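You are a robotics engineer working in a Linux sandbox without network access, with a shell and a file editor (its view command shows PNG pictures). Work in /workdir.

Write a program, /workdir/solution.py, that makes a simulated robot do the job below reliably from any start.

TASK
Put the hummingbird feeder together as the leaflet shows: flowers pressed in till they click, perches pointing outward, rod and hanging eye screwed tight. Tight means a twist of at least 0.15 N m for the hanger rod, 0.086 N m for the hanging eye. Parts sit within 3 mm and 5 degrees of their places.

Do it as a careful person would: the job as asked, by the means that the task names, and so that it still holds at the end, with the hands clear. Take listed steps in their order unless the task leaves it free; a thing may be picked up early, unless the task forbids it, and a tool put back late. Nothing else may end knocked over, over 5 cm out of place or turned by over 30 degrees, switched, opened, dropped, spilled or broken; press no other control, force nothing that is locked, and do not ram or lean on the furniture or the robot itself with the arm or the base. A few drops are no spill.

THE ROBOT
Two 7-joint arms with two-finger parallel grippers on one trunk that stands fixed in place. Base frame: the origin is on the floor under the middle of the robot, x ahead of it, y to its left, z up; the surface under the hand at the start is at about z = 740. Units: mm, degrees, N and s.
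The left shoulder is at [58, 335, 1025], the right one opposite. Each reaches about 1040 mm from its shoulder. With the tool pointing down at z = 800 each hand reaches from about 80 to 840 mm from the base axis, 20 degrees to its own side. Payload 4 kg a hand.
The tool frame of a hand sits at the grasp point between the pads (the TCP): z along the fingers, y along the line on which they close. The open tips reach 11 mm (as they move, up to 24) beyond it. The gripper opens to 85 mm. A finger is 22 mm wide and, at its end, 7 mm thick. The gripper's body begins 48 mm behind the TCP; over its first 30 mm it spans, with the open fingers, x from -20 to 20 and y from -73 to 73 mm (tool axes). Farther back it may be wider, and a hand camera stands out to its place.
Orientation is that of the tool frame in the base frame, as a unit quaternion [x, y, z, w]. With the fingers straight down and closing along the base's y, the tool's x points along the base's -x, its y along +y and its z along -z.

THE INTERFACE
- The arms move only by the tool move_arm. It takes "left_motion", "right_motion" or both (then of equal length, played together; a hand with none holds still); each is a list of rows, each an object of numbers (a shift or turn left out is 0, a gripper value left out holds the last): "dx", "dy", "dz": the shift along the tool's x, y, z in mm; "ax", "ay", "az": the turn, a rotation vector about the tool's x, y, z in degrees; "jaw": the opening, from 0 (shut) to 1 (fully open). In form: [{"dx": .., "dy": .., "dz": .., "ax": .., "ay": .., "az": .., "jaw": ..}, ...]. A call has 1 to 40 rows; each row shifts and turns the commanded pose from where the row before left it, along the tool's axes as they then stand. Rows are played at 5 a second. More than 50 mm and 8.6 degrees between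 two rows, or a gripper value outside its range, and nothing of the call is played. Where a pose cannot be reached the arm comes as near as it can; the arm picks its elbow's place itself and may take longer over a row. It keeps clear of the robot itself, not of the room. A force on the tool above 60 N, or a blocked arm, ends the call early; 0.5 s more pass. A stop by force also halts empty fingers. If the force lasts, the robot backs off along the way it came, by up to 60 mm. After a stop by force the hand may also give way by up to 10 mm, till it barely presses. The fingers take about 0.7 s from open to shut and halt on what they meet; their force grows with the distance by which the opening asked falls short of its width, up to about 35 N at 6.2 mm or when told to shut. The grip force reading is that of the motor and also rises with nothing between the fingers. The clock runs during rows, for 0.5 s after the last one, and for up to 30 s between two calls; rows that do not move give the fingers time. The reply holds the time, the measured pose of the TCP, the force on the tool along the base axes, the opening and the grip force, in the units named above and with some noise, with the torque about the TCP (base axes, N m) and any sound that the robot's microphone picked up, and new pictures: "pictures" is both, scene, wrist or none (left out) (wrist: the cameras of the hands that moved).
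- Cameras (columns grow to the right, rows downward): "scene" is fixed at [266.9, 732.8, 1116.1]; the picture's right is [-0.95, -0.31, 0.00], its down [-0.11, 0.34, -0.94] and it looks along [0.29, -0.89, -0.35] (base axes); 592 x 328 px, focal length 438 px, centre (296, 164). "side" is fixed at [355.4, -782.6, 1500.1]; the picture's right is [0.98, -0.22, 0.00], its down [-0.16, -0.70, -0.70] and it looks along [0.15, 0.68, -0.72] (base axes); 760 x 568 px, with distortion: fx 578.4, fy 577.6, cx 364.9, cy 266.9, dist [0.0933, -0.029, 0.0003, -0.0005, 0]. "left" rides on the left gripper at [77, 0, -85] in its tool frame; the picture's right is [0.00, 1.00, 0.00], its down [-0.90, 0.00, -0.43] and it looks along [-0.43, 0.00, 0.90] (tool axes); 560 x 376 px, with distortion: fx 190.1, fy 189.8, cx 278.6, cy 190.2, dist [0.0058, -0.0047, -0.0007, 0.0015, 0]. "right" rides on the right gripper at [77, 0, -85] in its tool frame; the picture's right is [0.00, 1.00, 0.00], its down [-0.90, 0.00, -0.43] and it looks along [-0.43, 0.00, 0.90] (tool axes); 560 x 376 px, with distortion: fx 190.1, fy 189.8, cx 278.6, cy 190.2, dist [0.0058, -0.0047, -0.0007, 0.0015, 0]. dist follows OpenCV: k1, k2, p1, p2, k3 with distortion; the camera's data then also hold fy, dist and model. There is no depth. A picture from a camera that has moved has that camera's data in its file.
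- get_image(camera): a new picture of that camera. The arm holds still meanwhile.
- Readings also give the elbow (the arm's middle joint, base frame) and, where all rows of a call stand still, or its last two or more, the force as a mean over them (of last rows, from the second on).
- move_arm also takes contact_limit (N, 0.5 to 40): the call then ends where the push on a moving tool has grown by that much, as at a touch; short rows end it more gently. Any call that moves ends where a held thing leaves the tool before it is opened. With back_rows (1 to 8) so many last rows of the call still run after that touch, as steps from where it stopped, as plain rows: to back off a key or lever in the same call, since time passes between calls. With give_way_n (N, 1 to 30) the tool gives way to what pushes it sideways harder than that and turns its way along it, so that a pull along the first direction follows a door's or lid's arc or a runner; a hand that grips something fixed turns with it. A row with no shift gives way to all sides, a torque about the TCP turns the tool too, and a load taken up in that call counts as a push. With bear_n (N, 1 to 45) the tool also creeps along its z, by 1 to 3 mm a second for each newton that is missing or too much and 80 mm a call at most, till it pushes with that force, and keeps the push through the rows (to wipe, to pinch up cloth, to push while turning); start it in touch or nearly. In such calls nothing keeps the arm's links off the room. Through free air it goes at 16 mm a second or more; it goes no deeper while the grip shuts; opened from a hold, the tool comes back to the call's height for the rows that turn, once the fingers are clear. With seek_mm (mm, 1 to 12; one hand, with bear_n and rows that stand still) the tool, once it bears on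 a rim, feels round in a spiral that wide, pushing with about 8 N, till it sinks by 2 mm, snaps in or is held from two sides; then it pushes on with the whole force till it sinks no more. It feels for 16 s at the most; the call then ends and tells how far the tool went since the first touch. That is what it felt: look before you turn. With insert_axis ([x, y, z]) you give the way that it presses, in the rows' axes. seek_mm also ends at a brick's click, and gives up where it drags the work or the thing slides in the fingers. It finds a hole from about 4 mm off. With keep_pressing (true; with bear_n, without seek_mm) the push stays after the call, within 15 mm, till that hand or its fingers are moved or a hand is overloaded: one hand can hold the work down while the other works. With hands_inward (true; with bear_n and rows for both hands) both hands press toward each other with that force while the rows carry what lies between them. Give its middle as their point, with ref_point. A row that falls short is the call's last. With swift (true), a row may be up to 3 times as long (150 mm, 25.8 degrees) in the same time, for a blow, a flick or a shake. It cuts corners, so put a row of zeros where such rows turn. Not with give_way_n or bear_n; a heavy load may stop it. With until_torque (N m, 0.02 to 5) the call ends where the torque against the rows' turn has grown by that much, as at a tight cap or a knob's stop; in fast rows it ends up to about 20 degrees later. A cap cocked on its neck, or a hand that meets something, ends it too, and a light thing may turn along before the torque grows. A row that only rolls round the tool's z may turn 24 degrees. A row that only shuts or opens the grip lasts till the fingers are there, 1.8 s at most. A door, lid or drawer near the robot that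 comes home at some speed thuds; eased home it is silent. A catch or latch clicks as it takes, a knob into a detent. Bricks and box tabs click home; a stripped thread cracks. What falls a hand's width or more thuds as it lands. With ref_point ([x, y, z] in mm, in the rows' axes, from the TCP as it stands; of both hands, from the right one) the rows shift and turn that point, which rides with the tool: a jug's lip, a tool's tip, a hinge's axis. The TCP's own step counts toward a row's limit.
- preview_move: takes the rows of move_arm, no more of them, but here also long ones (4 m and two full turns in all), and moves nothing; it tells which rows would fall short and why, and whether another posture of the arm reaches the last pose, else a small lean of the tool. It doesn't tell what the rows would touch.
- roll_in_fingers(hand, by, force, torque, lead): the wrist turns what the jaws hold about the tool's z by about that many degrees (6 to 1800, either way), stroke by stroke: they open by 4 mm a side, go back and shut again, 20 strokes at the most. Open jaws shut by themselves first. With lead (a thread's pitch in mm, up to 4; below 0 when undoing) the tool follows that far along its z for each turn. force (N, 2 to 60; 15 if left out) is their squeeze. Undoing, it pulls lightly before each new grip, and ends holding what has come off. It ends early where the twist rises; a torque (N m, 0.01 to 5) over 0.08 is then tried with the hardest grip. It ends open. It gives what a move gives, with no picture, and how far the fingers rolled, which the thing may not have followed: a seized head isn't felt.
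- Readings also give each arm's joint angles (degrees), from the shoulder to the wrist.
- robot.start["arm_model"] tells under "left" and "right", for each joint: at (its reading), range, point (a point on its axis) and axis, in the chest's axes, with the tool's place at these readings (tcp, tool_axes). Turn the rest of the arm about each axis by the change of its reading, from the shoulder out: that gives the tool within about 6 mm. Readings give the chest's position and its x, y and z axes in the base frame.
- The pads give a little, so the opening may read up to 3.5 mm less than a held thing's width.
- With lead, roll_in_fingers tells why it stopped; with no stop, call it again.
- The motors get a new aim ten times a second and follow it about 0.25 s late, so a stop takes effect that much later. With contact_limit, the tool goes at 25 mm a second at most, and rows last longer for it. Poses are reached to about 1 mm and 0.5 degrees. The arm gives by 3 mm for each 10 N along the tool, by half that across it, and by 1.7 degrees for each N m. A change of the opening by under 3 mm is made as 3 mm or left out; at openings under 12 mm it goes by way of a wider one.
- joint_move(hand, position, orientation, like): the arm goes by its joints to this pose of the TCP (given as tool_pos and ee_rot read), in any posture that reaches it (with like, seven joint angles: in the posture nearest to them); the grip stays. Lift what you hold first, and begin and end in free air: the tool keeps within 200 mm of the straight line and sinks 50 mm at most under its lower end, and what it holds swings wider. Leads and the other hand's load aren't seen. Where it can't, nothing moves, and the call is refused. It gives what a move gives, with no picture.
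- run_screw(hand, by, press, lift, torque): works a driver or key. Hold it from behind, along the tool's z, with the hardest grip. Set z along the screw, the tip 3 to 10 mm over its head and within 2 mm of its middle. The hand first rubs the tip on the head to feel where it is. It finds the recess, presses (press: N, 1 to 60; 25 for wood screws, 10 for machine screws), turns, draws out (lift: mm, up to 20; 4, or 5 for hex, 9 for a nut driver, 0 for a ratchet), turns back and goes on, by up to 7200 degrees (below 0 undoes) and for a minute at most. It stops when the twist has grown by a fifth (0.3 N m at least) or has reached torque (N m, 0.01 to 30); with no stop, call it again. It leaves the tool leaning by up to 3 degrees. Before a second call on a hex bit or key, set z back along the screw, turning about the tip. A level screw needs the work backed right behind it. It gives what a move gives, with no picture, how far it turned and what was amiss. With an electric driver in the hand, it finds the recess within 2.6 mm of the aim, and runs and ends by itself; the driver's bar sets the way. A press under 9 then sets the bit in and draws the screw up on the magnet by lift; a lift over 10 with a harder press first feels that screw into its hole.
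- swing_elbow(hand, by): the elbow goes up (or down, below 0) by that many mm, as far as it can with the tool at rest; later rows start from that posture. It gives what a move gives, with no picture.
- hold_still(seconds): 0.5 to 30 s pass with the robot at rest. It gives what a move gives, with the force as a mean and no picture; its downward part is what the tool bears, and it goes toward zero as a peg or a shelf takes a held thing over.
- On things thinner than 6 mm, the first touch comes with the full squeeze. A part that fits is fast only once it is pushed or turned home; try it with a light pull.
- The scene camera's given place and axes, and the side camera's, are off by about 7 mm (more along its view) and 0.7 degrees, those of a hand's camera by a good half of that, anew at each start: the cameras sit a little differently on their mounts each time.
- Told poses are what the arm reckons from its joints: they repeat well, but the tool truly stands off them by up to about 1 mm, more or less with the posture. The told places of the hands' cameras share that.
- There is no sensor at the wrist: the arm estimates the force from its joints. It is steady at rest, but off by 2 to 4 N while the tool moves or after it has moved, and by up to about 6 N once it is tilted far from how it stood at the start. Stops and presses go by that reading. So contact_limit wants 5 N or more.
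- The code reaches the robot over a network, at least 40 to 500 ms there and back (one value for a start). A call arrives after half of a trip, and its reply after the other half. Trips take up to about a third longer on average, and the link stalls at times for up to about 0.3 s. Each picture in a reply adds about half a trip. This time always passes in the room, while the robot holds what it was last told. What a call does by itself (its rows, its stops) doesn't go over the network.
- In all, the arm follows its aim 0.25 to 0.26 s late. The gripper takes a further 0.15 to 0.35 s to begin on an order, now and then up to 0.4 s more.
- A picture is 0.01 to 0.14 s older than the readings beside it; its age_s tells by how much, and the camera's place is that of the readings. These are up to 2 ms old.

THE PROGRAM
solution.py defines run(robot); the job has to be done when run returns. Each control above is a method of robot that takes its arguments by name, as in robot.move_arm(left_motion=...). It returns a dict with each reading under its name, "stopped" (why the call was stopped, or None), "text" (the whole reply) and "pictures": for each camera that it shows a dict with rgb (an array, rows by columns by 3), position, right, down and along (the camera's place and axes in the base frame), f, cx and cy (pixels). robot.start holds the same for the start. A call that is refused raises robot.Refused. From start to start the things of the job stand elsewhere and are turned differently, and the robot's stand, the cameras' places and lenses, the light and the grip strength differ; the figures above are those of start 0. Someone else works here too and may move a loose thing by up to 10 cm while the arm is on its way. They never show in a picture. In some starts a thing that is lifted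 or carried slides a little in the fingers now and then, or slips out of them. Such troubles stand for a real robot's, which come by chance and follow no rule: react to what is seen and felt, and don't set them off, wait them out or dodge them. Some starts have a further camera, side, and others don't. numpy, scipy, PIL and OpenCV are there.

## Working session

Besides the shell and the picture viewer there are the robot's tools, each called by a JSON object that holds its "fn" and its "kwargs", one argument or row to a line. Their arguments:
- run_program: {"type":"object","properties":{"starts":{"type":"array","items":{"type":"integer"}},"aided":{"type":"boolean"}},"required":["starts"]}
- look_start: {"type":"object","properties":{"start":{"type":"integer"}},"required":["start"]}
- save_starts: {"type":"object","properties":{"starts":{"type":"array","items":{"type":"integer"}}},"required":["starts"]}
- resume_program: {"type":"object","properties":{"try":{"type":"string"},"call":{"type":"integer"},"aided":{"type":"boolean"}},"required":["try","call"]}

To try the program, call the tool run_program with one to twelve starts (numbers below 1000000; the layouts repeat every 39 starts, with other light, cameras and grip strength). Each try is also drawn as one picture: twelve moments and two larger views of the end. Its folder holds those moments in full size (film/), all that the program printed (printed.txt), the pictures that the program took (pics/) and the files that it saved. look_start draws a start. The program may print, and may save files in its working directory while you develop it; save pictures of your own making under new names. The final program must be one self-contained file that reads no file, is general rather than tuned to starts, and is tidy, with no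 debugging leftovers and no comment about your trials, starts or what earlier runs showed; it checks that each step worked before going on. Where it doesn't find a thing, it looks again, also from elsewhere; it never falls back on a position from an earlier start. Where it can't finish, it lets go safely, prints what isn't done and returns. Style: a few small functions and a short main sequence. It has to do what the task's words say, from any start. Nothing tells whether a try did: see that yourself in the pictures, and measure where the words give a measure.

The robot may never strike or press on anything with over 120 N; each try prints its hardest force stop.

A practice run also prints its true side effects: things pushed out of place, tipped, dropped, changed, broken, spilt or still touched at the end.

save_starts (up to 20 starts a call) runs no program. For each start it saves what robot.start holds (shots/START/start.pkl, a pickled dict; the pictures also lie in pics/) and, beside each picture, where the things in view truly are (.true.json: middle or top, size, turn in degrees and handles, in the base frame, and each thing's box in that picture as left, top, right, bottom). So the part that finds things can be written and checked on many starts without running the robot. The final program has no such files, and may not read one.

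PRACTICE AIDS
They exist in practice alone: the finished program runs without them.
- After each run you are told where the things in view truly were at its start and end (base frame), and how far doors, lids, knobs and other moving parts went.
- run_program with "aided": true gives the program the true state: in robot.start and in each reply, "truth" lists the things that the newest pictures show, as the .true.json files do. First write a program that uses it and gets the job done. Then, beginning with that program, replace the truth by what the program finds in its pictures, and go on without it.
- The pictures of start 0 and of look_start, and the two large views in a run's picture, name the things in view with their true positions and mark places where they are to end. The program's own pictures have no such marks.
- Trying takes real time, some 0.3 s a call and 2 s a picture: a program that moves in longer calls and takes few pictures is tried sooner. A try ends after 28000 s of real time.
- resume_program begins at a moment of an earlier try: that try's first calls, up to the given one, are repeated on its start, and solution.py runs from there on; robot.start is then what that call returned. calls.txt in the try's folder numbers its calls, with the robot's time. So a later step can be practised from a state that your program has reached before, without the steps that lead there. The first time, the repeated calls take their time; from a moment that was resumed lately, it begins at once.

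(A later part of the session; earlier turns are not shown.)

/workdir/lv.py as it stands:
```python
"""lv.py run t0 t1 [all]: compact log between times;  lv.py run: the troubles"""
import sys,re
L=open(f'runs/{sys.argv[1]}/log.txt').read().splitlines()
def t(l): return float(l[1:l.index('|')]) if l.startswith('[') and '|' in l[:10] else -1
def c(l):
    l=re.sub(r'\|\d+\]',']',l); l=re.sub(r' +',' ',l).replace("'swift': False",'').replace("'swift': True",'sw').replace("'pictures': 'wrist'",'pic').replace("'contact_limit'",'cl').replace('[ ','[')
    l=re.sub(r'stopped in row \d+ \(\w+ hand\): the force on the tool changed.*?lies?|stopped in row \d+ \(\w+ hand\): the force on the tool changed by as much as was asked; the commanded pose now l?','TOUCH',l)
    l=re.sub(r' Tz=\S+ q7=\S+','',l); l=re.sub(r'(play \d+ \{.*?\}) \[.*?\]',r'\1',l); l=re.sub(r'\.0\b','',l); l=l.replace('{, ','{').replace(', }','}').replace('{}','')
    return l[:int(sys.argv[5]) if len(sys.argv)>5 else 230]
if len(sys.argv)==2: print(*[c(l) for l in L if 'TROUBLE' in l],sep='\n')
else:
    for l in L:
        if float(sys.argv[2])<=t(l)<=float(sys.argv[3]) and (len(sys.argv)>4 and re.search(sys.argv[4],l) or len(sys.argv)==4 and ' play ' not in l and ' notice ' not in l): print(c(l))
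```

{"fn": "run_program", "kwargs": {
  "starts": [72,18,23,26,28,33,34,35,36,37,40,42],
  "aided": true
}}

```text
start 72: the program ran to its end; ended at 1268 s after 508 calls; force stops 0; side effects: none; picture: runs/028_start72/film.png
truly, at the start (base frame, mm): nectar bowl middle [600.0, -136.0, 778.0], turned -97.0 degrees; feeder cover middle [629.0, 151.0, 754.0], turned 48.0 degrees; green perch middle [390.0, -26.0, 748.0], turned 169.0 degrees; green perch middle [593.0, -372.0, 748.0], turned -51.0 degrees; green perch middle [766.0, -360.0, 748.0], turned -156.0 degrees; green perch middle [745.0, -484.0, 748.0], turned 109.0 degrees; sealing washer middle [450.0, 388.0, 744.0], turned -51.0 degrees; ant moat middle [357.0, 288.0, 755.0], turned 151.0 degrees; feeder flower middle [451.0, -160.0, 750.0], turned 134.0 degrees; feeder flower middle [347.0, -174.0, 750.0], turned 91.0 degrees; feeder flower middle [454.0, -485.0, 750.0], turned -39.0 degrees; feeder flower middle [671.0, -460.0, 750.0], turned -73.0 degrees; hanger rod middle [618.0, 311.0, 804.0], turned -123.0 degrees; hanging eye middle [730.0, -21.0, 752.0], turned -148.0 degrees
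truly, at the end (base frame, mm): nectar bowl middle [364.0, -163.0, 778.0], turned 139.0 degrees; feeder cover middle [364.0, -163.0, 783.0], turned -118.0 degrees; green perch middle [462.0, -131.0, 788.0], turned 20.0 degrees; green perch middle [333.0, -65.0, 788.0], turned 109.0 degrees; green perch middle [396.0, -261.0, 788.0], turned -71.0 degrees; green perch middle [266.0, -195.0, 788.0], turned -162.0 degrees; sealing washer middle [364.0, -163.0, 802.0], turned 142.0 degrees; ant moat middle [364.0, -164.0, 911.0], turned 84.0 degrees; feeder flower middle [378.0, -208.0, 792.0], turned 25.0 degrees; feeder flower middle [319.0, -177.0, 792.0], turned -48.0 degrees; feeder flower middle [350.0, -118.0, 792.0], turned 62.0 degrees; feeder flower middle [409.0, -149.0, 792.0], turned 119.0 degrees; hanger rod middle [364.0, -163.0, 870.0], turned 163.0 degrees; hanging eye middle [364.0, -163.0, 947.0], turned 52.0 degrees
Trying again: a part slipped out of the fingers.
Trying again: a part slipped out of the fingers.
Trying again: found no way to take the flower.
Trying again: a part slipped out of the fingers.
Trying again: a part slipped out of the fingers.
Trying again: a part slipped out of the fingers.
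Trying again: a part slipped out of the fingers.
Trying again: a part slipped out of the fingers.
Trying again: a part slipped out of the fingers.
The feeder is put together.

start 18: the program ran to its end; ended at 1335 s after 434 calls; force stops 0; side effects: none; picture: runs/028_start18/film.png
truly, at the start (base frame, mm): nectar bowl middle [456.0, -105.0, 778.0], turned 147.0 degrees; feeder cover middle [672.0, 165.0, 754.0], turned -14.0 degrees; green perch middle [493.0, -493.0, 748.0], turned -117.0 degrees; green perch middle [644.0, -264.0, 748.0], turned 148.0 degrees; green perch middle [634.0, -532.0, 748.0], turned 34.0 degrees; green perch middle [649.0, -443.0, 748.0], turned -16.0 degrees; sealing washer middle [662.0, 350.0, 744.0], turned 153.0 degrees; ant moat middle [743.0, 342.0, 755.0], turned 59.0 degrees; feeder flower middle [551.0, -281.0, 756.0], turned -159.0 degrees; feeder flower middle [635.0, -334.0, 750.0], turned 115.0 degrees; feeder flower middle [691.0, -328.0, 750.0], turned -51.0 degrees; feeder flower middle [567.0, -473.0, 750.0], turned 50.0 degrees; hanger rod middle [587.0, 352.0, 804.0], turned -57.0 degrees; hanging eye middle [672.0, -80.0, 752.0], turned 109.0 degrees
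truly, at the end (base frame, mm): nectar bowl middle [459.0, -40.0, 778.0], turned 107.0 degrees; feeder cover middle [459.0, -41.0, 783.0], turned -95.0 degrees; green perch middle [381.0, -108.0, 788.0], turned -140.0 degrees; green perch middle [393.0, 38.0, 788.0], turned 130.0 degrees; green perch middle [505.0, -38.0, 788.0], turned 8.0 degrees; green perch middle [526.0, -119.0, 788.0], turned -50.0 degrees; sealing washer middle [662.0, 350.0, 744.0], turned 153.0 degrees; ant moat middle [743.0, 342.0, 755.0], turned 59.0 degrees; feeder flower middle [490.0, -77.0, 792.0], turned 72.0 degrees; feeder flower middle [495.0, -10.0, 792.0], turned 66.0 degrees; feeder flower middle [429.0, -5.0, 792.0], turned -62.0 degrees; feeder flower middle [424.0, -71.0, 792.0], turned 46.0 degrees; hanger rod middle [587.0, 352.0, 804.0], turned -57.0 degrees; hanging eye middle [672.0, -80.0, 752.0], turned 109.0 degrees
Trying again: a part slipped out of the fingers.
Trying again: a part slipped out of the fingers.
Trying again: a part slipped out of the fingers.
Trying again: found no way to take the perch.
Trying again: found no way to take the perch.
Trying again: found no way to take the perch.
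Trying again: found no way to take the perch.
Trying again: found no way to take the perch.
Trying again: found no way to take the perch.
Trying again: found no way to take the perch.
Trying again: found no way to take the perch.
Not done: found no way to take the perch. Parts left: perch, washer, rod, moat, eye

start 23: the program ran to its end; ended at 1553 s after 558 calls; force stops 0; side effects: none; picture: runs/028_start23/film.png
truly, at the start (base frame, mm): nectar bowl middle [559.0, 49.0, 778.0], turned -179.0 degrees; feeder cover middle [348.0, 149.0, 754.0], turned 105.0 degrees; green perch middle [788.0, -297.0, 748.0], turned 71.0 degrees; green perch middle [575.0, -294.0, 748.0], turned 148.0 degrees; green perch middle [407.0, -229.0, 748.0], turned 154.0 degrees; green perch middle [684.0, -202.0, 748.0], turned 167.0 degrees; sealing washer middle [616.0, 314.0, 744.0], turned 164.0 degrees; ant moat middle [589.0, 460.0, 755.0], turned -85.0 degrees; feeder flower middle [574.0, -397.0, 750.0], turned -67.0 degrees; feeder flower middle [680.0, 171.0, 750.0], turned 50.0 degrees; feeder flower middle [344.0, -349.0, 750.0], turned -176.0 degrees; feeder flower middle [666.0, -383.0, 750.0], turned 94.0 degrees; hanger rod middle [696.0, 441.0, 804.0], turned -112.0 degrees; hanging eye middle [609.0, -173.0, 752.0], turned -27.0 degrees
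truly, at the end (base frame, mm): nectar bowl middle [343.0, -103.0, 778.0], turned 88.0 degrees; feeder cover middle [342.0, -102.0, 783.0], turned 13.0 degrees; green perch middle [288.0, -190.0, 788.0], turned -121.0 degrees; green perch middle [396.0, -14.0, 788.0], turned 61.0 degrees; green perch middle [430.0, -157.0, 788.0], turned -31.0 degrees; green perch middle [254.0, -48.0, 788.0], turned 149.0 degrees; sealing washer middle [342.0, -102.0, 802.0], turned 25.0 degrees; ant moat middle [342.0, -102.0, 911.0], turned 140.0 degrees; feeder flower middle [367.0, -63.0, 792.0], turned 163.0 degrees; feeder flower middle [302.0, -78.0, 792.0], turned -60.0 degrees; feeder flower middle [317.0, -142.0, 792.0], turned -154.0 degrees; feeder flower middle [382.0, -127.0, 792.0], turned 64.0 degrees; hanger rod middle [343.0, -103.0, 870.0], turned -24.0 degrees; hanging eye middle [342.0, -103.0, 947.0], turned 62.0 degrees
Trying again: a part slipped out of the fingers.
Trying again: a part slipped out of the fingers.
Trying again: a part slipped out of the fingers.
Trying again: found no way to take the rod.
Trying again: a part slipped out of the fingers.
Trying again: found no way to take the rod.
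Trying again: found no way to take the rod.
The feeder is put together.

start 26: the program ran to its end; ended at 1254 s after 476 calls; force stops 0; side effects: none; picture: runs/028_start26/film.png
truly, at the start (base frame, mm): nectar bowl middle [559.0, -52.0, 778.0], turned 174.0 degrees; feeder cover middle [487.0, 181.0, 754.0], turned -33.0 degrees; green perch middle [344.0, -455.0, 748.0], turned 77.0 degrees; green perch middle [665.0, -259.0, 748.0], turned -112.0 degrees; green perch middle [589.0, -356.0, 748.0], turned -38.0 degrees; green perch middle [779.0, -452.0, 748.0], turned 71.0 degrees; sealing washer middle [759.0, 413.0, 744.0], turned 80.0 degrees; ant moat middle [846.0, 180.0, 755.0], turned 107.0 degrees; feeder flower middle [576.0, -237.0, 750.0], turned 171.0 degrees; feeder flower middle [401.0, -75.0, 750.0], turned -134.0 degrees; feeder flower middle [395.0, -137.0, 750.0], turned -120.0 degrees; feeder flower middle [489.0, -166.0, 750.0], turned -18.0 degrees; hanger rod middle [776.0, 288.0, 804.0], turned -80.0 degrees; hanging eye middle [605.0, -517.0, 752.0], turned 159.0 degrees; feeder leaflet middle [839.0, -174.0, 873.0], turned -87.0 degrees
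truly, at the end (base frame, mm): nectar bowl middle [347.0, -63.0, 778.0], turned 91.0 degrees; feeder cover middle [347.0, -63.0, 783.0], turned -136.0 degrees; green perch middle [450.0, -65.0, 788.0], turned 2.0 degrees; green perch middle [244.0, -61.0, 788.0], turned -179.0 degrees; green perch middle [345.0, -166.0, 788.0], turned -92.0 degrees; green perch middle [349.0, 40.0, 788.0], turned 91.0 degrees; sealing washer middle [348.0, -63.0, 802.0], turned -92.0 degrees; ant moat middle [347.0, -64.0, 911.0], turned 43.0 degrees; feeder flower middle [300.0, -62.0, 792.0], turned 87.0 degrees; feeder flower middle [394.0, -64.0, 792.0], turned -166.0 degrees; feeder flower middle [346.0, -110.0, 792.0], turned -107.0 degrees; feeder flower middle [349.0, -16.0, 792.0], turned 16.0 degrees; hanger rod middle [347.0, -63.0, 870.0], turned 156.0 degrees; hanging eye middle [347.0, -63.0, 947.0], turned 66.0 degrees
Trying again: a part slipped out of the fingers.
Trying again: the fingers missed the flower.
Trying again: a part slipped out of the fingers.
Trying again: found no way to take the flower.
Trying again: a part slipped out of the fingers.
Trying again: a part slipped out of the fingers.
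The feeder is put together.

start 28: the program ran to its end; ended at 1255 s after 468 calls; force stops 0; side effects: none; picture: runs/028_start28/film.png
truly, at the start (base frame, mm): nectar bowl middle [642.0, -164.0, 778.0], turned -14.0 degrees; feeder cover middle [453.0, 96.0, 754.0], turned -12.0 degrees; green perch middle [497.0, -78.0, 748.0], turned 159.0 degrees; green perch middle [613.0, -354.0, 748.0], turned -167.0 degrees; green perch middle [539.0, -608.0, 748.0], turned -12.0 degrees; green perch middle [671.0, -501.0, 748.0], turned 71.0 degrees; sealing washer middle [518.0, 249.0, 744.0], turned -169.0 degrees; ant moat middle [717.0, 257.0, 755.0], turned 55.0 degrees; feeder flower middle [355.0, -354.0, 750.0], turned 117.0 degrees; feeder flower middle [426.0, -426.0, 750.0], turned 104.0 degrees; feeder flower middle [372.0, -528.0, 750.0], turned -78.0 degrees; feeder flower middle [446.0, -166.0, 750.0], turned -69.0 degrees; hanger rod middle [737.0, 158.0, 804.0], turned -97.0 degrees; hanging eye middle [708.0, -424.0, 752.0], turned -17.0 degrees
truly, at the end (base frame, mm): nectar bowl middle [395.0, -148.0, 778.0], turned -90.0 degrees; feeder cover middle [395.0, -148.0, 783.0], turned -117.0 degrees; green perch middle [493.0, -115.0, 788.0], turned 19.0 degrees; green perch middle [297.0, -181.0, 788.0], turned -160.0 degrees; green perch middle [428.0, -246.0, 788.0], turned -70.0 degrees; green perch middle [362.0, -50.0, 788.0], turned 109.0 degrees; sealing washer middle [395.0, -148.0, 802.0], turned 70.0 degrees; ant moat middle [394.0, -149.0, 911.0], turned -19.0 degrees; feeder flower middle [440.0, -133.0, 792.0], turned 83.0 degrees; feeder flower middle [380.0, -103.0, 792.0], turned 63.0 degrees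; feeder flower middle [351.0, -163.0, 792.0], turned -57.0 degrees; feeder flower middle [410.0, -193.0, 792.0], turned -66.0 degrees; hanger rod middle [395.0, -148.0, 870.0], turned -52.0 degrees; hanging eye middle [395.0, -149.0, 947.0], turned 51.0 degrees
Trying again: a part slipped out of the fingers.
Trying again: a part slipped out of the fingers.
Trying again: found no way to take the flower.
Trying again: a part slipped out of the fingers.
Trying again: a part slipped out of the fingers.
The feeder is put together.

start 33: the program ran to its end; ended at 961 s after 441 calls; force stops 0; side effects: none; picture: runs/028_start33/film.png
truly, at the start (base frame, mm): nectar bowl middle [600.0, -136.0, 778.0], turned -97.0 degrees; feeder cover middle [629.0, 151.0, 754.0], turned 48.0 degrees; green perch middle [390.0, -26.0, 748.0], turned 169.0 degrees; green perch middle [593.0, -372.0, 748.0], turned -51.0 degrees; green perch middle [766.0, -360.0, 748.0], turned -156.0 degrees; green perch middle [745.0, -484.0, 748.0], turned 109.0 degrees; sealing washer middle [450.0, 388.0, 744.0], turned -51.0 degrees; ant moat middle [357.0, 288.0, 755.0], turned 151.0 degrees; feeder flower middle [451.0, -160.0, 750.0], turned 134.0 degrees; feeder flower middle [347.0, -174.0, 750.0], turned 91.0 degrees; feeder flower middle [454.0, -485.0, 750.0], turned -39.0 degrees; feeder flower middle [671.0, -460.0, 750.0], turned -73.0 degrees; hanger rod middle [618.0, 311.0, 804.0], turned -123.0 degrees; hanging eye middle [730.0, -21.0, 752.0], turned -148.0 degrees
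truly, at the end (base frame, mm): nectar bowl middle [563.0, 11.0, 778.0], turned -171.0 degrees; feeder cover middle [563.0, 11.0, 783.0], turned -139.0 degrees; green perch middle [569.0, 114.0, 788.0], turned 88.0 degrees; green perch middle [556.0, -92.0, 788.0], turned -92.0 degrees; green perch middle [460.0, 18.0, 788.0], turned 178.0 degrees; green perch middle [666.0, 5.0, 788.0], turned -1.0 degrees; sealing washer middle [563.0, 11.0, 802.0], turned 152.0 degrees; ant moat middle [563.0, 12.0, 911.0], turned 65.0 degrees; feeder flower middle [566.0, 58.0, 792.0], turned 53.0 degrees; feeder flower middle [559.0, -36.0, 792.0], turned 27.0 degrees; feeder flower middle [610.0, 8.0, 792.0], turned -70.0 degrees; feeder flower middle [516.0, 14.0, 792.0], turned -118.0 degrees; hanger rod middle [563.0, 11.0, 870.0], turned 139.0 degrees; hanging eye middle [562.0, 10.0, 947.0], turned 58.0 degrees
Trying again: the fingers missed the cover.
Trying again: a part slipped out of the fingers.
Trying again: a part slipped out of the fingers.
Trying again: a part slipped out of the fingers.
The feeder is put together.

start 34: the program ran to its end; ended at 1365 s after 535 calls; force stops 0; side effects: none; picture: runs/028_start34/film.png
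truly, at the start (base frame, mm): nectar bowl middle [707.0, 13.0, 778.0], turned -19.0 degrees; feeder cover middle [610.0, 230.0, 754.0], turned -168.0 degrees; green perch middle [639.0, -245.0, 748.0], turned -38.0 degrees; green perch middle [415.0, -188.0, 748.0], turned 155.0 degrees; green perch middle [742.0, -198.0, 748.0], turned -22.0 degrees; green perch middle [773.0, -381.0, 748.0], turned -38.0 degrees; sealing washer middle [459.0, 28.0, 744.0], turned 136.0 degrees; ant moat middle [774.0, 162.0, 755.0], turned -100.0 degrees; feeder flower middle [841.0, -263.0, 750.0], turned 152.0 degrees; feeder flower middle [501.0, -24.0, 750.0], turned 109.0 degrees; feeder flower middle [403.0, -250.0, 750.0], turned 89.0 degrees; feeder flower middle [596.0, -416.0, 750.0], turned -146.0 degrees; hanger rod middle [776.0, 232.0, 804.0], turned -100.0 degrees; hanging eye middle [578.0, 13.0, 752.0], turned 15.0 degrees
truly, at the end (base frame, mm): nectar bowl middle [334.0, -51.0, 778.0], turned 65.0 degrees; feeder cover middle [335.0, -51.0, 783.0], turned -42.0 degrees; green perch middle [330.0, 53.0, 788.0], turned 93.0 degrees; green perch middle [438.0, -45.0, 788.0], turned 4.0 degrees; green perch middle [340.0, -154.0, 788.0], turned -85.0 degrees; green perch middle [232.0, -56.0, 788.0], turned -176.0 degrees; sealing washer middle [335.0, -51.0, 802.0], turned -50.0 degrees; ant moat middle [335.0, -51.0, 911.0], turned -39.0 degrees; feeder flower middle [333.0, -4.0, 792.0], turned -114.0 degrees; feeder flower middle [288.0, -53.0, 792.0], turned -101.0 degrees; feeder flower middle [382.0, -49.0, 792.0], turned -68.0 degrees; feeder flower middle [337.0, -98.0, 792.0], turned 62.0 degrees; hanger rod middle [334.0, -51.0, 870.0], turned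 129.0 degrees; hanging eye middle [334.0, -51.0, 947.0], turned 69.0 degrees
Trying again: the fingers missed the flower.
Trying again: a part slipped out of the fingers.
Trying again: a part slipped out of the fingers.
Trying again: a part slipped out of the fingers.
Trying again: a part slipped out of the fingers.
Trying again: found no way to take the perch.
The feeder is put together.

start 35: the program ran to its end; ended at 1156 s after 403 calls; force stops 0; side effects: hf flower3 on the floor; picture: runs/028_start35/film.png
truly, at the start (base frame, mm): nectar bowl middle [544.0, -48.0, 778.0], turned -85.0 degrees; feeder cover middle [572.0, 246.0, 754.0], turned 62.0 degrees; green perch middle [565.0, 74.0, 748.0], turned -96.0 degrees; green perch middle [416.0, 8.0, 748.0], turned -138.0 degrees; green perch middle [602.0, -442.0, 748.0], turned -35.0 degrees; green perch middle [724.0, -353.0, 748.0], turned 107.0 degrees; sealing washer middle [564.0, 452.0, 744.0], turned -73.0 degrees; ant moat middle [774.0, 304.0, 755.0], turned -26.0 degrees; feeder flower middle [414.0, -89.0, 750.0], turned 31.0 degrees; feeder flower middle [376.0, -186.0, 750.0], turned -179.0 degrees; feeder flower middle [607.0, -335.0, 750.0], turned 20.0 degrees; feeder flower middle [472.0, -425.0, 750.0], turned 136.0 degrees; hanger rod middle [548.0, 399.0, 804.0], turned -58.0 degrees; hanging eye middle [399.0, -290.0, 752.0], turned 1.0 degrees; feeder leaflet middle [837.0, -25.0, 873.0], turned -101.0 degrees
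truly, at the end (base frame, mm): nectar bowl middle [340.0, 150.0, 778.0], turned -178.0 degrees; feeder cover middle [340.0, 150.0, 783.0], turned -85.0 degrees; green perch middle [565.0, 74.0, 748.0], turned -96.0 degrees; green perch middle [416.0, 8.0, 748.0], turned -138.0 degrees; green perch middle [602.0, -442.0, 748.0], turned -35.0 degrees; green perch middle [724.0, -353.0, 748.0], turned 107.0 degrees; sealing washer middle [564.0, 452.0, 744.0], turned -73.0 degrees; ant moat middle [774.0, 304.0, 755.0], turned -26.0 degrees; feeder flower middle [371.0, 186.0, 792.0], turned 95.0 degrees; feeder flower middle [304.0, 181.0, 792.0], turned 88.0 degrees; feeder flower middle [376.0, 120.0, 792.0], turned -30.0 degrees; feeder flower middle [-193.0, 524.0, 10.0], turned -74.0 degrees; hanger rod middle [548.0, 399.0, 804.0], turned -58.0 degrees; hanging eye middle [399.0, -290.0, 752.0], turned 1.0 degrees
Trying again: the fingers missed the bowl.
Trying again: a part slipped out of the fingers.
Trying again: a part slipped out of the fingers.
Trying again: a part slipped out of the fingers.
Trying again: a part slipped out of the fingers.
Trying again: found no way to take the flower.
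Trying again: a part slipped out of the fingers.
Trying again: a part slipped out of the fingers.
Trying again: found no way to take the flower.
Trying again: found no way to take the flower.
Trying again: found no way to take the flower.
Trying again: found no way to take the flower.
Trying again: found no way to take the flower.
Trying again: found no way to take the flower.
Not done: found no way to take the flower. Parts left: flower, perch, perch, perch, perch, washer, rod, moat, eye

start 36: the program ran to its end; ended at 1818 s after 650 calls; force stops 0; side effects: none; picture: runs/028_start36/film.png
truly, at the start (base frame, mm): nectar bowl middle [562.0, -232.0, 778.0], turned -106.0 degrees; feeder cover middle [659.0, 92.0, 754.0], turned 4.0 degrees; green perch middle [663.0, -479.0, 748.0], turned -158.0 degrees; green perch middle [505.0, -88.0, 748.0], turned 140.0 degrees; green perch middle [632.0, -368.0, 748.0], turned 89.0 degrees; green perch middle [739.0, -232.0, 748.0], turned 96.0 degrees; sealing washer middle [708.0, 223.0, 744.0], turned 16.0 degrees; ant moat middle [599.0, -62.0, 755.0], turned 61.0 degrees; feeder flower middle [678.0, -38.0, 750.0], turned 43.0 degrees; feeder flower middle [441.0, -322.0, 750.0], turned -139.0 degrees; feeder flower middle [834.0, -528.0, 750.0], turned 143.0 degrees; feeder flower middle [757.0, -316.0, 750.0], turned 64.0 degrees; hanger rod middle [815.0, 118.0, 804.0], turned -92.0 degrees; hanging eye middle [817.0, -443.0, 752.0], turned 46.0 degrees
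truly, at the end (base frame, mm): nectar bowl middle [338.0, 99.0, 778.0], turned -170.0 degrees; feeder cover middle [338.0, 99.0, 783.0], turned -115.0 degrees; green perch middle [241.0, 63.0, 788.0], turned -159.0 degrees; green perch middle [435.0, 135.0, 788.0], turned 21.0 degrees; green perch middle [374.0, 2.0, 788.0], turned -69.0 degrees; green perch middle [301.0, 196.0, 788.0], turned 112.0 degrees; sealing washer middle [338.0, 99.0, 802.0], turned -138.0 degrees; ant moat middle [338.0, 99.0, 911.0], turned 36.0 degrees; feeder flower middle [382.0, 115.0, 792.0], turned -75.0 degrees; feeder flower middle [354.0, 55.0, 792.0], turned -140.0 degrees; feeder flower middle [322.0, 143.0, 792.0], turned -148.0 degrees; feeder flower middle [294.0, 83.0, 792.0], turned 12.0 degrees; hanger rod middle [338.0, 99.0, 870.0], turned 73.0 degrees; hanging eye middle [338.0, 98.0, 947.0], turned 80.0 degrees
Trying again: a part slipped out of the fingers.
Trying again: a part slipped out of the fingers.
Trying again: a part slipped out of the fingers.
Trying again: a part slipped out of the fingers.
Trying again: a part slipped out of the fingers.
Trying again: a part slipped out of the fingers.
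Trying again: found no way to take the eye.
Trying again: found no way to take the eye.
Trying again: found no way to take the eye.
Trying again: found no way to take the eye.
Trying again: found no way to take the eye.
Trying again: found no way to take the eye.
The feeder is put together.

start 37: the program ran to its end; ended at 1069 s after 449 calls; force stops 0; side effects: none; picture: runs/028_start37/film.png
truly, at the start (base frame, mm): nectar bowl middle [474.0, 62.0, 778.0], turned 130.0 degrees; feeder cover middle [749.0, -183.0, 754.0], turned -91.0 degrees; green perch middle [522.0, -184.0, 748.0], turned 64.0 degrees; green perch middle [483.0, -357.0, 748.0], turned -149.0 degrees; green perch middle [713.0, -355.0, 748.0], turned 150.0 degrees; green perch middle [885.0, -532.0, 748.0], turned -49.0 degrees; sealing washer middle [521.0, 206.0, 744.0], turned -81.0 degrees; ant moat middle [752.0, 283.0, 755.0], turned 175.0 degrees; feeder flower middle [610.0, -270.0, 750.0], turned -74.0 degrees; feeder flower middle [682.0, -426.0, 750.0], turned -19.0 degrees; feeder flower middle [492.0, -422.0, 750.0], turned 51.0 degrees; feeder flower middle [778.0, -446.0, 750.0], turned 62.0 degrees; hanger rod middle [842.0, 104.0, 804.0], turned -61.0 degrees; hanging eye middle [805.0, -22.0, 752.0], turned -53.0 degrees
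truly, at the end (base frame, mm): nectar bowl middle [468.0, 71.0, 778.0], turned 67.0 degrees; feeder cover middle [468.0, 72.0, 783.0], turned -88.0 degrees; green perch middle [537.0, 148.0, 788.0], turned 49.0 degrees; green perch middle [398.0, -4.0, 788.0], turned -132.0 degrees; green perch middle [391.0, 141.0, 788.0], turned 139.0 degrees; green perch middle [544.0, 2.0, 788.0], turned -41.0 degrees; sealing washer middle [468.0, 72.0, 802.0], turned -162.0 degrees; ant moat middle [468.0, 72.0, 911.0], turned 97.0 degrees; feeder flower middle [433.0, 104.0, 792.0], turned -86.0 degrees; feeder flower middle [436.0, 37.0, 792.0], turned -75.0 degrees; feeder flower middle [502.0, 40.0, 792.0], turned 41.0 degrees; feeder flower middle [500.0, 106.0, 792.0], turned -178.0 degrees; hanger rod middle [468.0, 71.0, 870.0], turned 90.0 degrees; hanging eye middle [468.0, 72.0, 947.0], turned -112.0 degrees
Trying again: a part slipped out of the fingers.
Trying again: the feeder is not where it stood.
Trying again: a part slipped out of the fingers.
Trying again: a part slipped out of the fingers.
Trying again: a part slipped out of the fingers.
The feeder is put together.

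start 40: the program ran to its end; ended at 1273 s after 542 calls; force stops 0; side effects: none; picture: runs/028_start40/film.png
truly, at the start (base frame, mm): nectar bowl middle [389.0, -171.0, 778.0], turned -128.0 degrees; feeder cover middle [515.0, 379.0, 754.0], turned 138.0 degrees; green perch middle [553.0, 105.0, 748.0], turned 169.0 degrees; green perch middle [552.0, -87.0, 748.0], turned -61.0 degrees; green perch middle [386.0, -326.0, 748.0], turned 107.0 degrees; green perch middle [705.0, -245.0, 748.0], turned 133.0 degrees; sealing washer middle [462.0, 149.0, 744.0], turned 165.0 degrees; ant moat middle [634.0, -54.0, 755.0], turned -109.0 degrees; feeder flower middle [583.0, -365.0, 750.0], turned -133.0 degrees; feeder flower middle [453.0, -551.0, 750.0], turned 35.0 degrees; feeder flower middle [643.0, -431.0, 750.0], turned -70.0 degrees; feeder flower middle [748.0, -503.0, 750.0], turned -121.0 degrees; hanger rod middle [606.0, 203.0, 804.0], turned -72.0 degrees; hanging eye middle [746.0, -79.0, 752.0], turned 123.0 degrees
truly, at the end (base frame, mm): nectar bowl middle [371.0, -184.0, 778.0], turned 156.0 degrees; feeder cover middle [371.0, -184.0, 783.0], turned -49.0 degrees; green perch middle [364.0, -287.0, 788.0], turned -92.0 degrees; green perch middle [333.0, -148.0, 788.0], turned -121.0 degrees; green perch middle [378.0, -81.0, 788.0], turned 89.0 degrees; green perch middle [268.0, -177.0, 788.0], turned 177.0 degrees; sealing washer middle [371.0, -184.0, 802.0], turned 58.0 degrees; ant moat middle [371.0, -185.0, 911.0], turned -155.0 degrees; feeder flower middle [368.0, -231.0, 792.0], turned -156.0 degrees; feeder flower middle [418.0, -188.0, 792.0], turned 12.0 degrees; feeder flower middle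 [374.0, -137.0, 792.0], turned -105.0 degrees; feeder flower middle [324.0, -181.0, 792.0], turned 161.0 degrees; hanger rod middle [371.0, -184.0, 870.0], turned -157.0 degrees; hanging eye middle [370.0, -185.0, 947.0], turned 48.0 degrees
Trying again: a part slipped out of the fingers.
Trying again: a part slipped out of the fingers.
Trying again: found no way to take the perch.
Trying again: a part slipped out of the fingers.
Trying again: a part slipped out of the fingers.
Trying again: the washer did not go in.
Trying again: a part slipped out of the fingers.
Trying again: a part slipped out of the fingers.
Trying again: a perch was not seen on its peg.
Trying again: a perch was not seen on its peg.
Not done: a perch was not seen on its peg. Parts left: none

start 42: the program ran to its end; ended at 1651 s after 413 calls; force stops 0; side effects: none; picture: runs/028_start42/film.png
truly, at the start (base frame, mm): nectar bowl middle [634.0, -50.0, 778.0], turned 142.0 degrees; feeder cover middle [338.0, 49.0, 754.0], turned 119.0 degrees; green perch middle [482.0, -116.0, 748.0], turned 89.0 degrees; green perch middle [702.0, -199.0, 748.0], turned -113.0 degrees; green perch middle [502.0, -626.0, 748.0], turned 7.0 degrees; green perch middle [567.0, -311.0, 748.0], turned -45.0 degrees; sealing washer middle [719.0, 301.0, 744.0], turned -126.0 degrees; ant moat middle [623.0, 239.0, 755.0], turned -17.0 degrees; feeder flower middle [342.0, -301.0, 750.0], turned -95.0 degrees; feeder flower middle [690.0, -267.0, 750.0], turned -146.0 degrees; feeder flower middle [694.0, -567.0, 750.0], turned 122.0 degrees; feeder flower middle [610.0, -442.0, 750.0], turned -2.0 degrees; hanger rod middle [719.0, 143.0, 804.0], turned -86.0 degrees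; hanging eye middle [779.0, -416.0, 752.0], turned 102.0 degrees
truly, at the end (base frame, mm): nectar bowl middle [530.0, 50.0, 778.0], turned 162.0 degrees; feeder cover middle [530.0, 51.0, 783.0], turned 106.0 degrees; green perch middle [482.0, -116.0, 748.0], turned 89.0 degrees; green perch middle [299.0, 88.0, 748.0], turned -53.0 degrees; green perch middle [502.0, -626.0, 748.0], turned 7.0 degrees; green perch middle [324.0, -128.0, 748.0], turned -29.0 degrees; sealing washer middle [719.0, 301.0, 744.0], turned -126.0 degrees; ant moat middle [623.0, 239.0, 755.0], turned -17.0 degrees; feeder flower middle [571.0, 28.0, 792.0], turned -69.0 degrees; feeder flower middle [489.0, 73.0, 792.0], turned 63.0 degrees; feeder flower middle [553.0, 92.0, 792.0], turned -173.0 degrees; feeder flower middle [899.0, -313.0, 753.0], turned -4.0 degrees; hanger rod middle [719.0, 143.0, 804.0], turned -86.0 degrees; hanging eye middle [609.0, -140.0, 754.0], turned 40.0 degrees
Trying again: a part slipped out of the fingers.
Trying again: a part slipped out of the fingers.
Trying again: a part slipped out of the fingers.
Trying again: a part slipped out of the fingers.
Trying again: a part slipped out of the fingers.
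Trying again: a part slipped out of the fingers.
Trying again: found no way to take the flower.
Trying again: found no way to take the flower.
Trying again: found no way to take the flower.
Trying again: found no way to take the flower.
Trying again: found no way to take the flower.
Trying again: found no way to take the flower.
Trying again: found no way to take the flower.
Not done: found no way to take the flower. Parts left: flower, perch, perch, perch, perch, washer, rod, moat, eye
```

```bash
cd /workdir; for r in 72 18 23 26 28 33 34 35 36 37 40 42; do echo "== $r"; grep -h "DROPPED\|TROUBLE" runs/028_start$r/log.txt | sed 's/|[0-9]*\]/]/' | cut -c1-60 | awk '{ if ($3=="DROPPED") {d=1; printf "%s D:%s ", $1, $4} else if (d) {d=0} else {printf "%s %s_%s_%s ", $1, $4,$5,$6} } END {print ""}'; done
```

```text
== 72
[161.5] a_part_slipped [192.3] D:flower [380.8] found_no_way [469.7] a_part_slipped [494.4] D:perch [594.7] D:perch [676.0] a_part_slipped [722.1] D:washer [1056.4] a_part_slipped 
== 18
[163.5] D:flower [231.9] D:flower [506.2] D:perch [610.9] found_no_way [690.3] found_no_way [772.0] found_no_way [869.1] found_no_way [980.0] found_no_way [1057.3] found_no_way [1141.0] found_no_way [1244.2] found_no_way [1330.4] found_no_way 
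== 23
[184.2] D:flower [342.1] D:feeder [625.7] D:rod [721.1] found_no_way [775.1] D:rod [871.6] found_no_way [973.5] found_no_way 
== 26
[141.1] D:flower [165.5] the_fingers_missed [197.9] D:flower [439.2] found_no_way [701.7] D:rod [993.6] D:moat 
== 28
[89.6] D:bowl [161.7] D:flower [359.8] found_no_way [433.8] D:flower [571.2] D:perch 
== 33
[99.2] the_fingers_missed [370.2] D:rod [390.8] D:rod [425.2] D:rod 
== 34
[203.3] the_fingers_missed [366.0] D:perch [391.7] D:perch [439.1] D:perch [500.2] D:perch [665.0] found_no_way 
== 35
[83.8] the_fingers_missed [157.6] a_part_slipped [187.2] D:flower [321.9] D:flower [353.8] D:flower [511.2] found_no_way [543.5] D:flower [591.6] a_part_slipped [672.2] found_no_way [750.8] found_no_way [821.3] found_no_way [898.1] found_no_way [995.3] found_no_way [1077.0] found_no_way [1151.0] found_no_way 
== 36
[89.7] D:bowl [249.7] D:flower [283.7] D:flower [575.3] a_part_slipped [1003.4] a_part_slipped [1026.8] D:eye [1121.1] found_no_way [1222.1] found_no_way [1305.4] found_no_way [1396.4] found_no_way [1499.3] found_no_way [1578.7] found_no_way 
== 37
[204.5] D:flower [420.2] the_feeder_is [462.0] D:perch [532.9] D:rod [561.1] D:rod 
== 40
[225.6] D:perch [369.7] D:perch [446.8] found_no_way [515.5] D:feeder [537.1] D:perch [623.8] the_washer_did [670.5] a_part_slipped [1012.7] a_part_slipped [1240.7] a_perch_was [1255.8] a_perch_was [1268.7] a_perch_was 
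== 42
[88.8] D:bowl [113.2] D:bowl [168.0] D:flower [200.0] D:flower [418.5] a_part_slipped [511.7] a_part_slipped [623.8] found_no_way [743.4] found_no_way [857.3] found_no_way [993.1] found_no_way [1152.8] found_no_way [1307.3] found_no_way [1460.9] found_no_way [1620.8] found_no_way 
```

View /workdir/runs/028_start40/film.png

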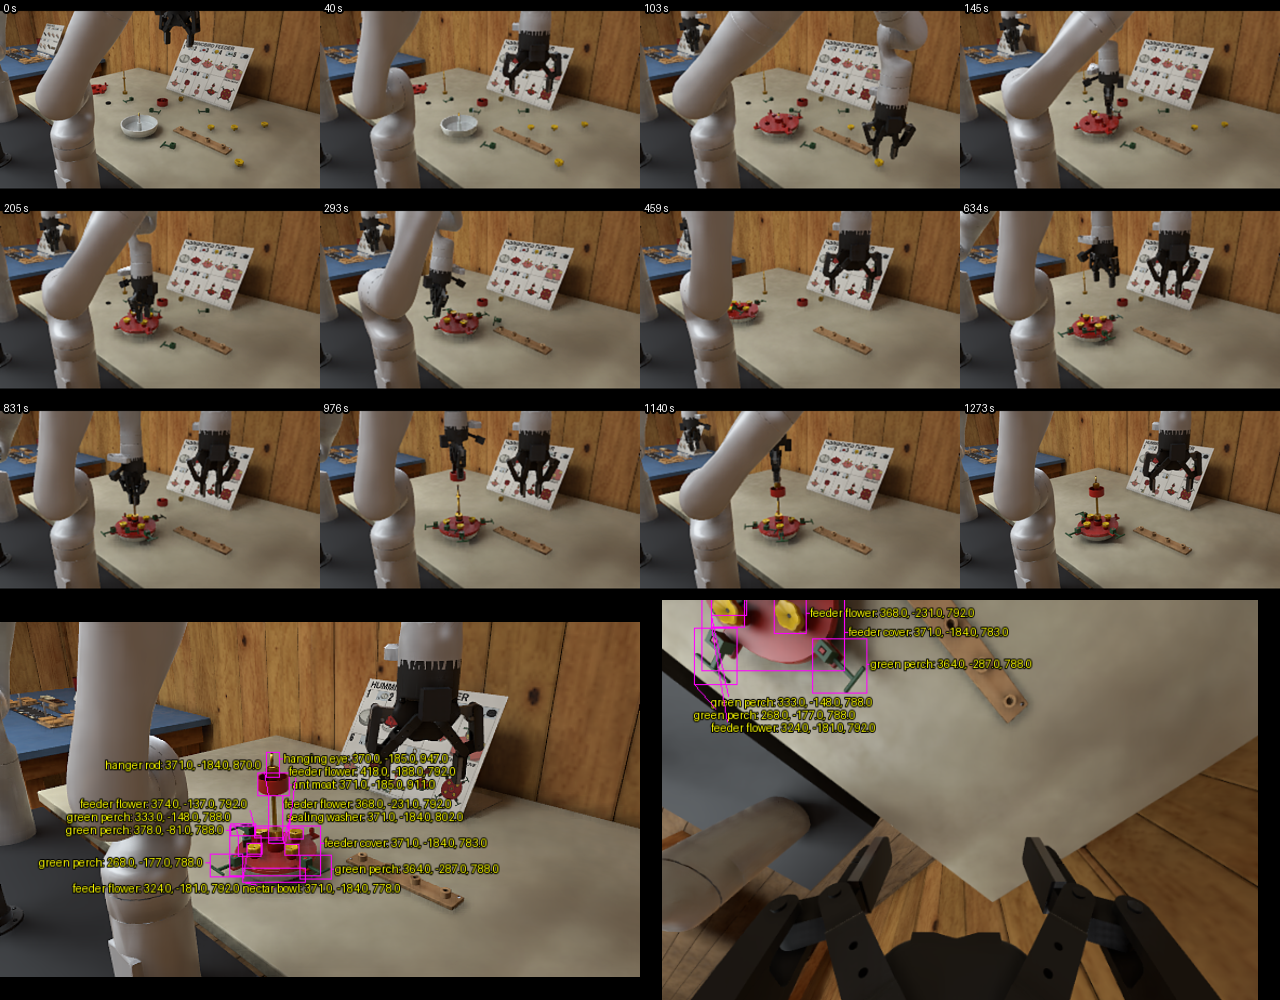

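```bash
cd /workdir && python lv.py 028_start40 365 640 'DROP|TROUB|plan|make|move|site|perch |inserted|refit|find f' 260 | cut -c1-260
```

```text
[369.7] r DROPPED perch
[369.7] r TROUBLE a part slipped out of the fingers 
[377.4] r find feeder cover[388.9 -168.2 769. ] y-16 t0 s0.65 cover[388.8 -168.6 769. ] y-16 t0 s1.00
[377.4] r plan None
[416.5] r find feeder cover[388.7 -167.7 769. ] y-16 t0 s0.51 cover[388.9 -168.2 769. ] y-16 t0 s1.00
[416.5] r plan None
[416.5] r make way [] bowl[388.7 -167.7 740. ] y-16 t0 s1.00
[416.5] r site [388.69 -167.73 740. ] 2.45 [350. 40. 740.] 135.77
[416.5] r move feeder cost 1.9 right feeder[388.7 -167.7 740. ] y-16 t0 s1.00 w6 hc0 lean 0 roll 103 -> [350. 40. 740.] t0 ground
[431.4] r refit [0.21 -0.52 0. 0. 0. -0.09] 1.00 [388.75 -168.28] -16.18 TRUE cover [389, -169, 783] y74 t0 perch [0, 30, -1, 0] 
[446.8] r find feeder cover[350. 40. 769.] y0 t0 s0.00 cover[350. 40. 769.] y0 t0 s1.00
[446.8] r TROUBLE found no way to take the perch 
[454.8] r find feeder cover[350.3 39.9 769. ] y-0 t0 s0.60 cover[350. 40. 769.] y0 t0 s1.00
[454.8] r plan None
[493] r find feeder cover[350.6 39.4 769. ] y-0 t0 s0.69 cover[350.3 39.9 769. ] y-0 t0 s1.00
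[493] r plan None
[493] r make way [] bowl[350.6 39.4 740. ] y-0 t0 s1.00
[493] r site [350.56 39.41 740. ] 2.45 [350. -170. 740.] 135.81
[493] r move feeder cost 2.5 left feeder[350.6 39.4 740. ] y-0 t0 s1.00 w6 hc0 lean 0 roll 105 -> [350. -170. 740.] t0 ground
[507.5] l refit [0.15 -0.41 0. 0. 0. -0.07] 1.00 [350.71 39.01] -0.39 TRUE cover [351, 39, 783] y0 t0 perch [0, 30, 0, 0] 
[515.5] l DROPPED feeder
[515.5] l TROUBLE a part slipped out of the fingers 
[521.3] l find feeder cover[351.4 -181. 768.5] y79 t0 s0.70 cover[350.7 39. 769. ] y-0 t0 s1.00
[521.3] l plan cost 14.3 left perch[331.6 -33.9 740. ] y17 t0 s0.87 w16 hc3 lean 5 roll 159 -> [334. -266. 780.] t0 seat MID [332. -34. 748.] TRUTH [([346, -29, 748], 17, 0)]
[526.3] l plan cost 13.9 left perch[331.4 -33.9 740. ] y17 t0 s0.93 w16 hc3 lean 5 roll 159 -> [334. -266. 780.] t0 seat MID [331. -34. 748.] TRUTH [([346, -29, 748], 17, 0)]
[537.1] l DROPPED perch
[537.1] l TROUBLE a part slipped out of the fingers 
[542.5] l find feeder cover[351.7 -181.2 769. ] y-11 t0 s0.74 cover[351.4 -181. 769. ] y-11 t0 s1.00
[542.5] l plan cost 11.8 right perch[327.5 -372.3 740. ] y124 t0 s0.90 w16 hc0 lean 10 roll 220 -> [335. -266. 780.] t0 seat MID [327. -372. 748.] TRUTH [([317, -359, 748], 125, 0)]
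[550.7] r plan cost 10.9 right perch[326. -371.8 740. ] y124 t0 s0.85 w16 hc0 lean 10 roll 220 -> [335. -266. 780.] t0 seat MID [326. -372. 748.] TRUTH [([317, -359, 748], 125, 0)]
[561.8] r refit [-1.33 0.43 0. 0. 0. 0.05] 0.80 [350.48 -180.52] -11.22 TRUE cover [351, -181, 783] y79 t0 perch [-1, -27, 1, 0] 
[561.8] r held perch 0.88 0.90 1.00 0.14 [-0.27 0. 0.2 -0. -0.05 -0. ] [334.84 -265.79 827.4 ] 10.17
[565.3] r refit [0.29 1.03 0. 0. 0. -0.12] 0.81 [350.97 -179.56] -11.34 TRUE cover [351, -180, 783] y79 t0 perch [-1, -27, 1, 0] 
[566.8] r inserted perch 0.80 [0. 0. 0.]
[569.8] r refit [-0.44 0.73 0. 0. 0. 0.23] 0.99 [350.68 -178.76] -11.11 TRUE cover [351, -179, 783] y79 t0 perch [0, -27, 2, 0] 
[569.8] r perch [-0.33 0. 0. 0. 0. -0.23] 0.59
[569.8] r plan cost 5.3 left washer[462.1 148.7 740. ] y-1 t0 s0.90 w25.8 hc0 lean 0 roll 114 -> [351. -179. 798.] t0 seat MID [462. 149. 744.] TRUTH [([462, 149, 744], 165, 0)]
[575.6] l plan cost 3.6 left washer[462.2 148.8 740. ] y1 t0 s0.98 w25.8 hc0 lean 0 roll 106 -> [351. -179. 798.] t0 seat MID [462. 149. 744.] TRUTH [([462, 149, 744], 165, 0)]
[586.1] l refit [1.08 -0.29 0. 0. 0. -0.07] 1.00 [351.68 -179.25] -11.18 TRUE cover [351, -179, 783] y79 t0 perch [0, -27, 2, 0] 
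[589.2] l inserted washer 4.60 [0. 0. 0.]
[591.9] l inserted washer 16.70 [2.2 0. 0. ]
[594.7] l inserted washer 15.70 [1.1 1.91 0. ]
[598] l inserted washer 3.00 [-1.1 1.91 0. ]
[601.3] l inserted washer 3.60 [-2.2 0. 0. ]
[604] l inserted washer 17.60 [-1.1 -1.91 0. ]
[606.7] l inserted washer 17.40 [1.1 -1.91 0. ]
[609.4] l inserted washer 17.10 [3.64 2.1 0. ]
[612.8] l inserted washer 3.60 [0. 4.2 0. ]
[615.5] l inserted washer 16.00 [-3.64 2.1 0. ]
[618.3] l inserted washer 17.20 [-3.64 -2.1 0. ]
[621.1] l inserted washer 17.20 [-0. -4.2 0. ]
[623.8] l inserted washer 17.00 [3.64 -2.1 0. ]
[623.8] l TROUBLE the washer did not go in 
[636.2] l find feeder cover[352.1 -176.2 769. ] y-11 t0 s0.66 cover[351.7 -179.3 769. ] y-11 t0 s1.00
[636.2] l plan cost 4.9 left washer[462.2 148.8 740. ] y-9 t0 s1.00 w25.8 hc0 lean 0 roll 156 -> [352. -176. 798.] t0 seat MID [462. 149. 744.] TRUTH [([462, 150, 744], 163, 0)]
```

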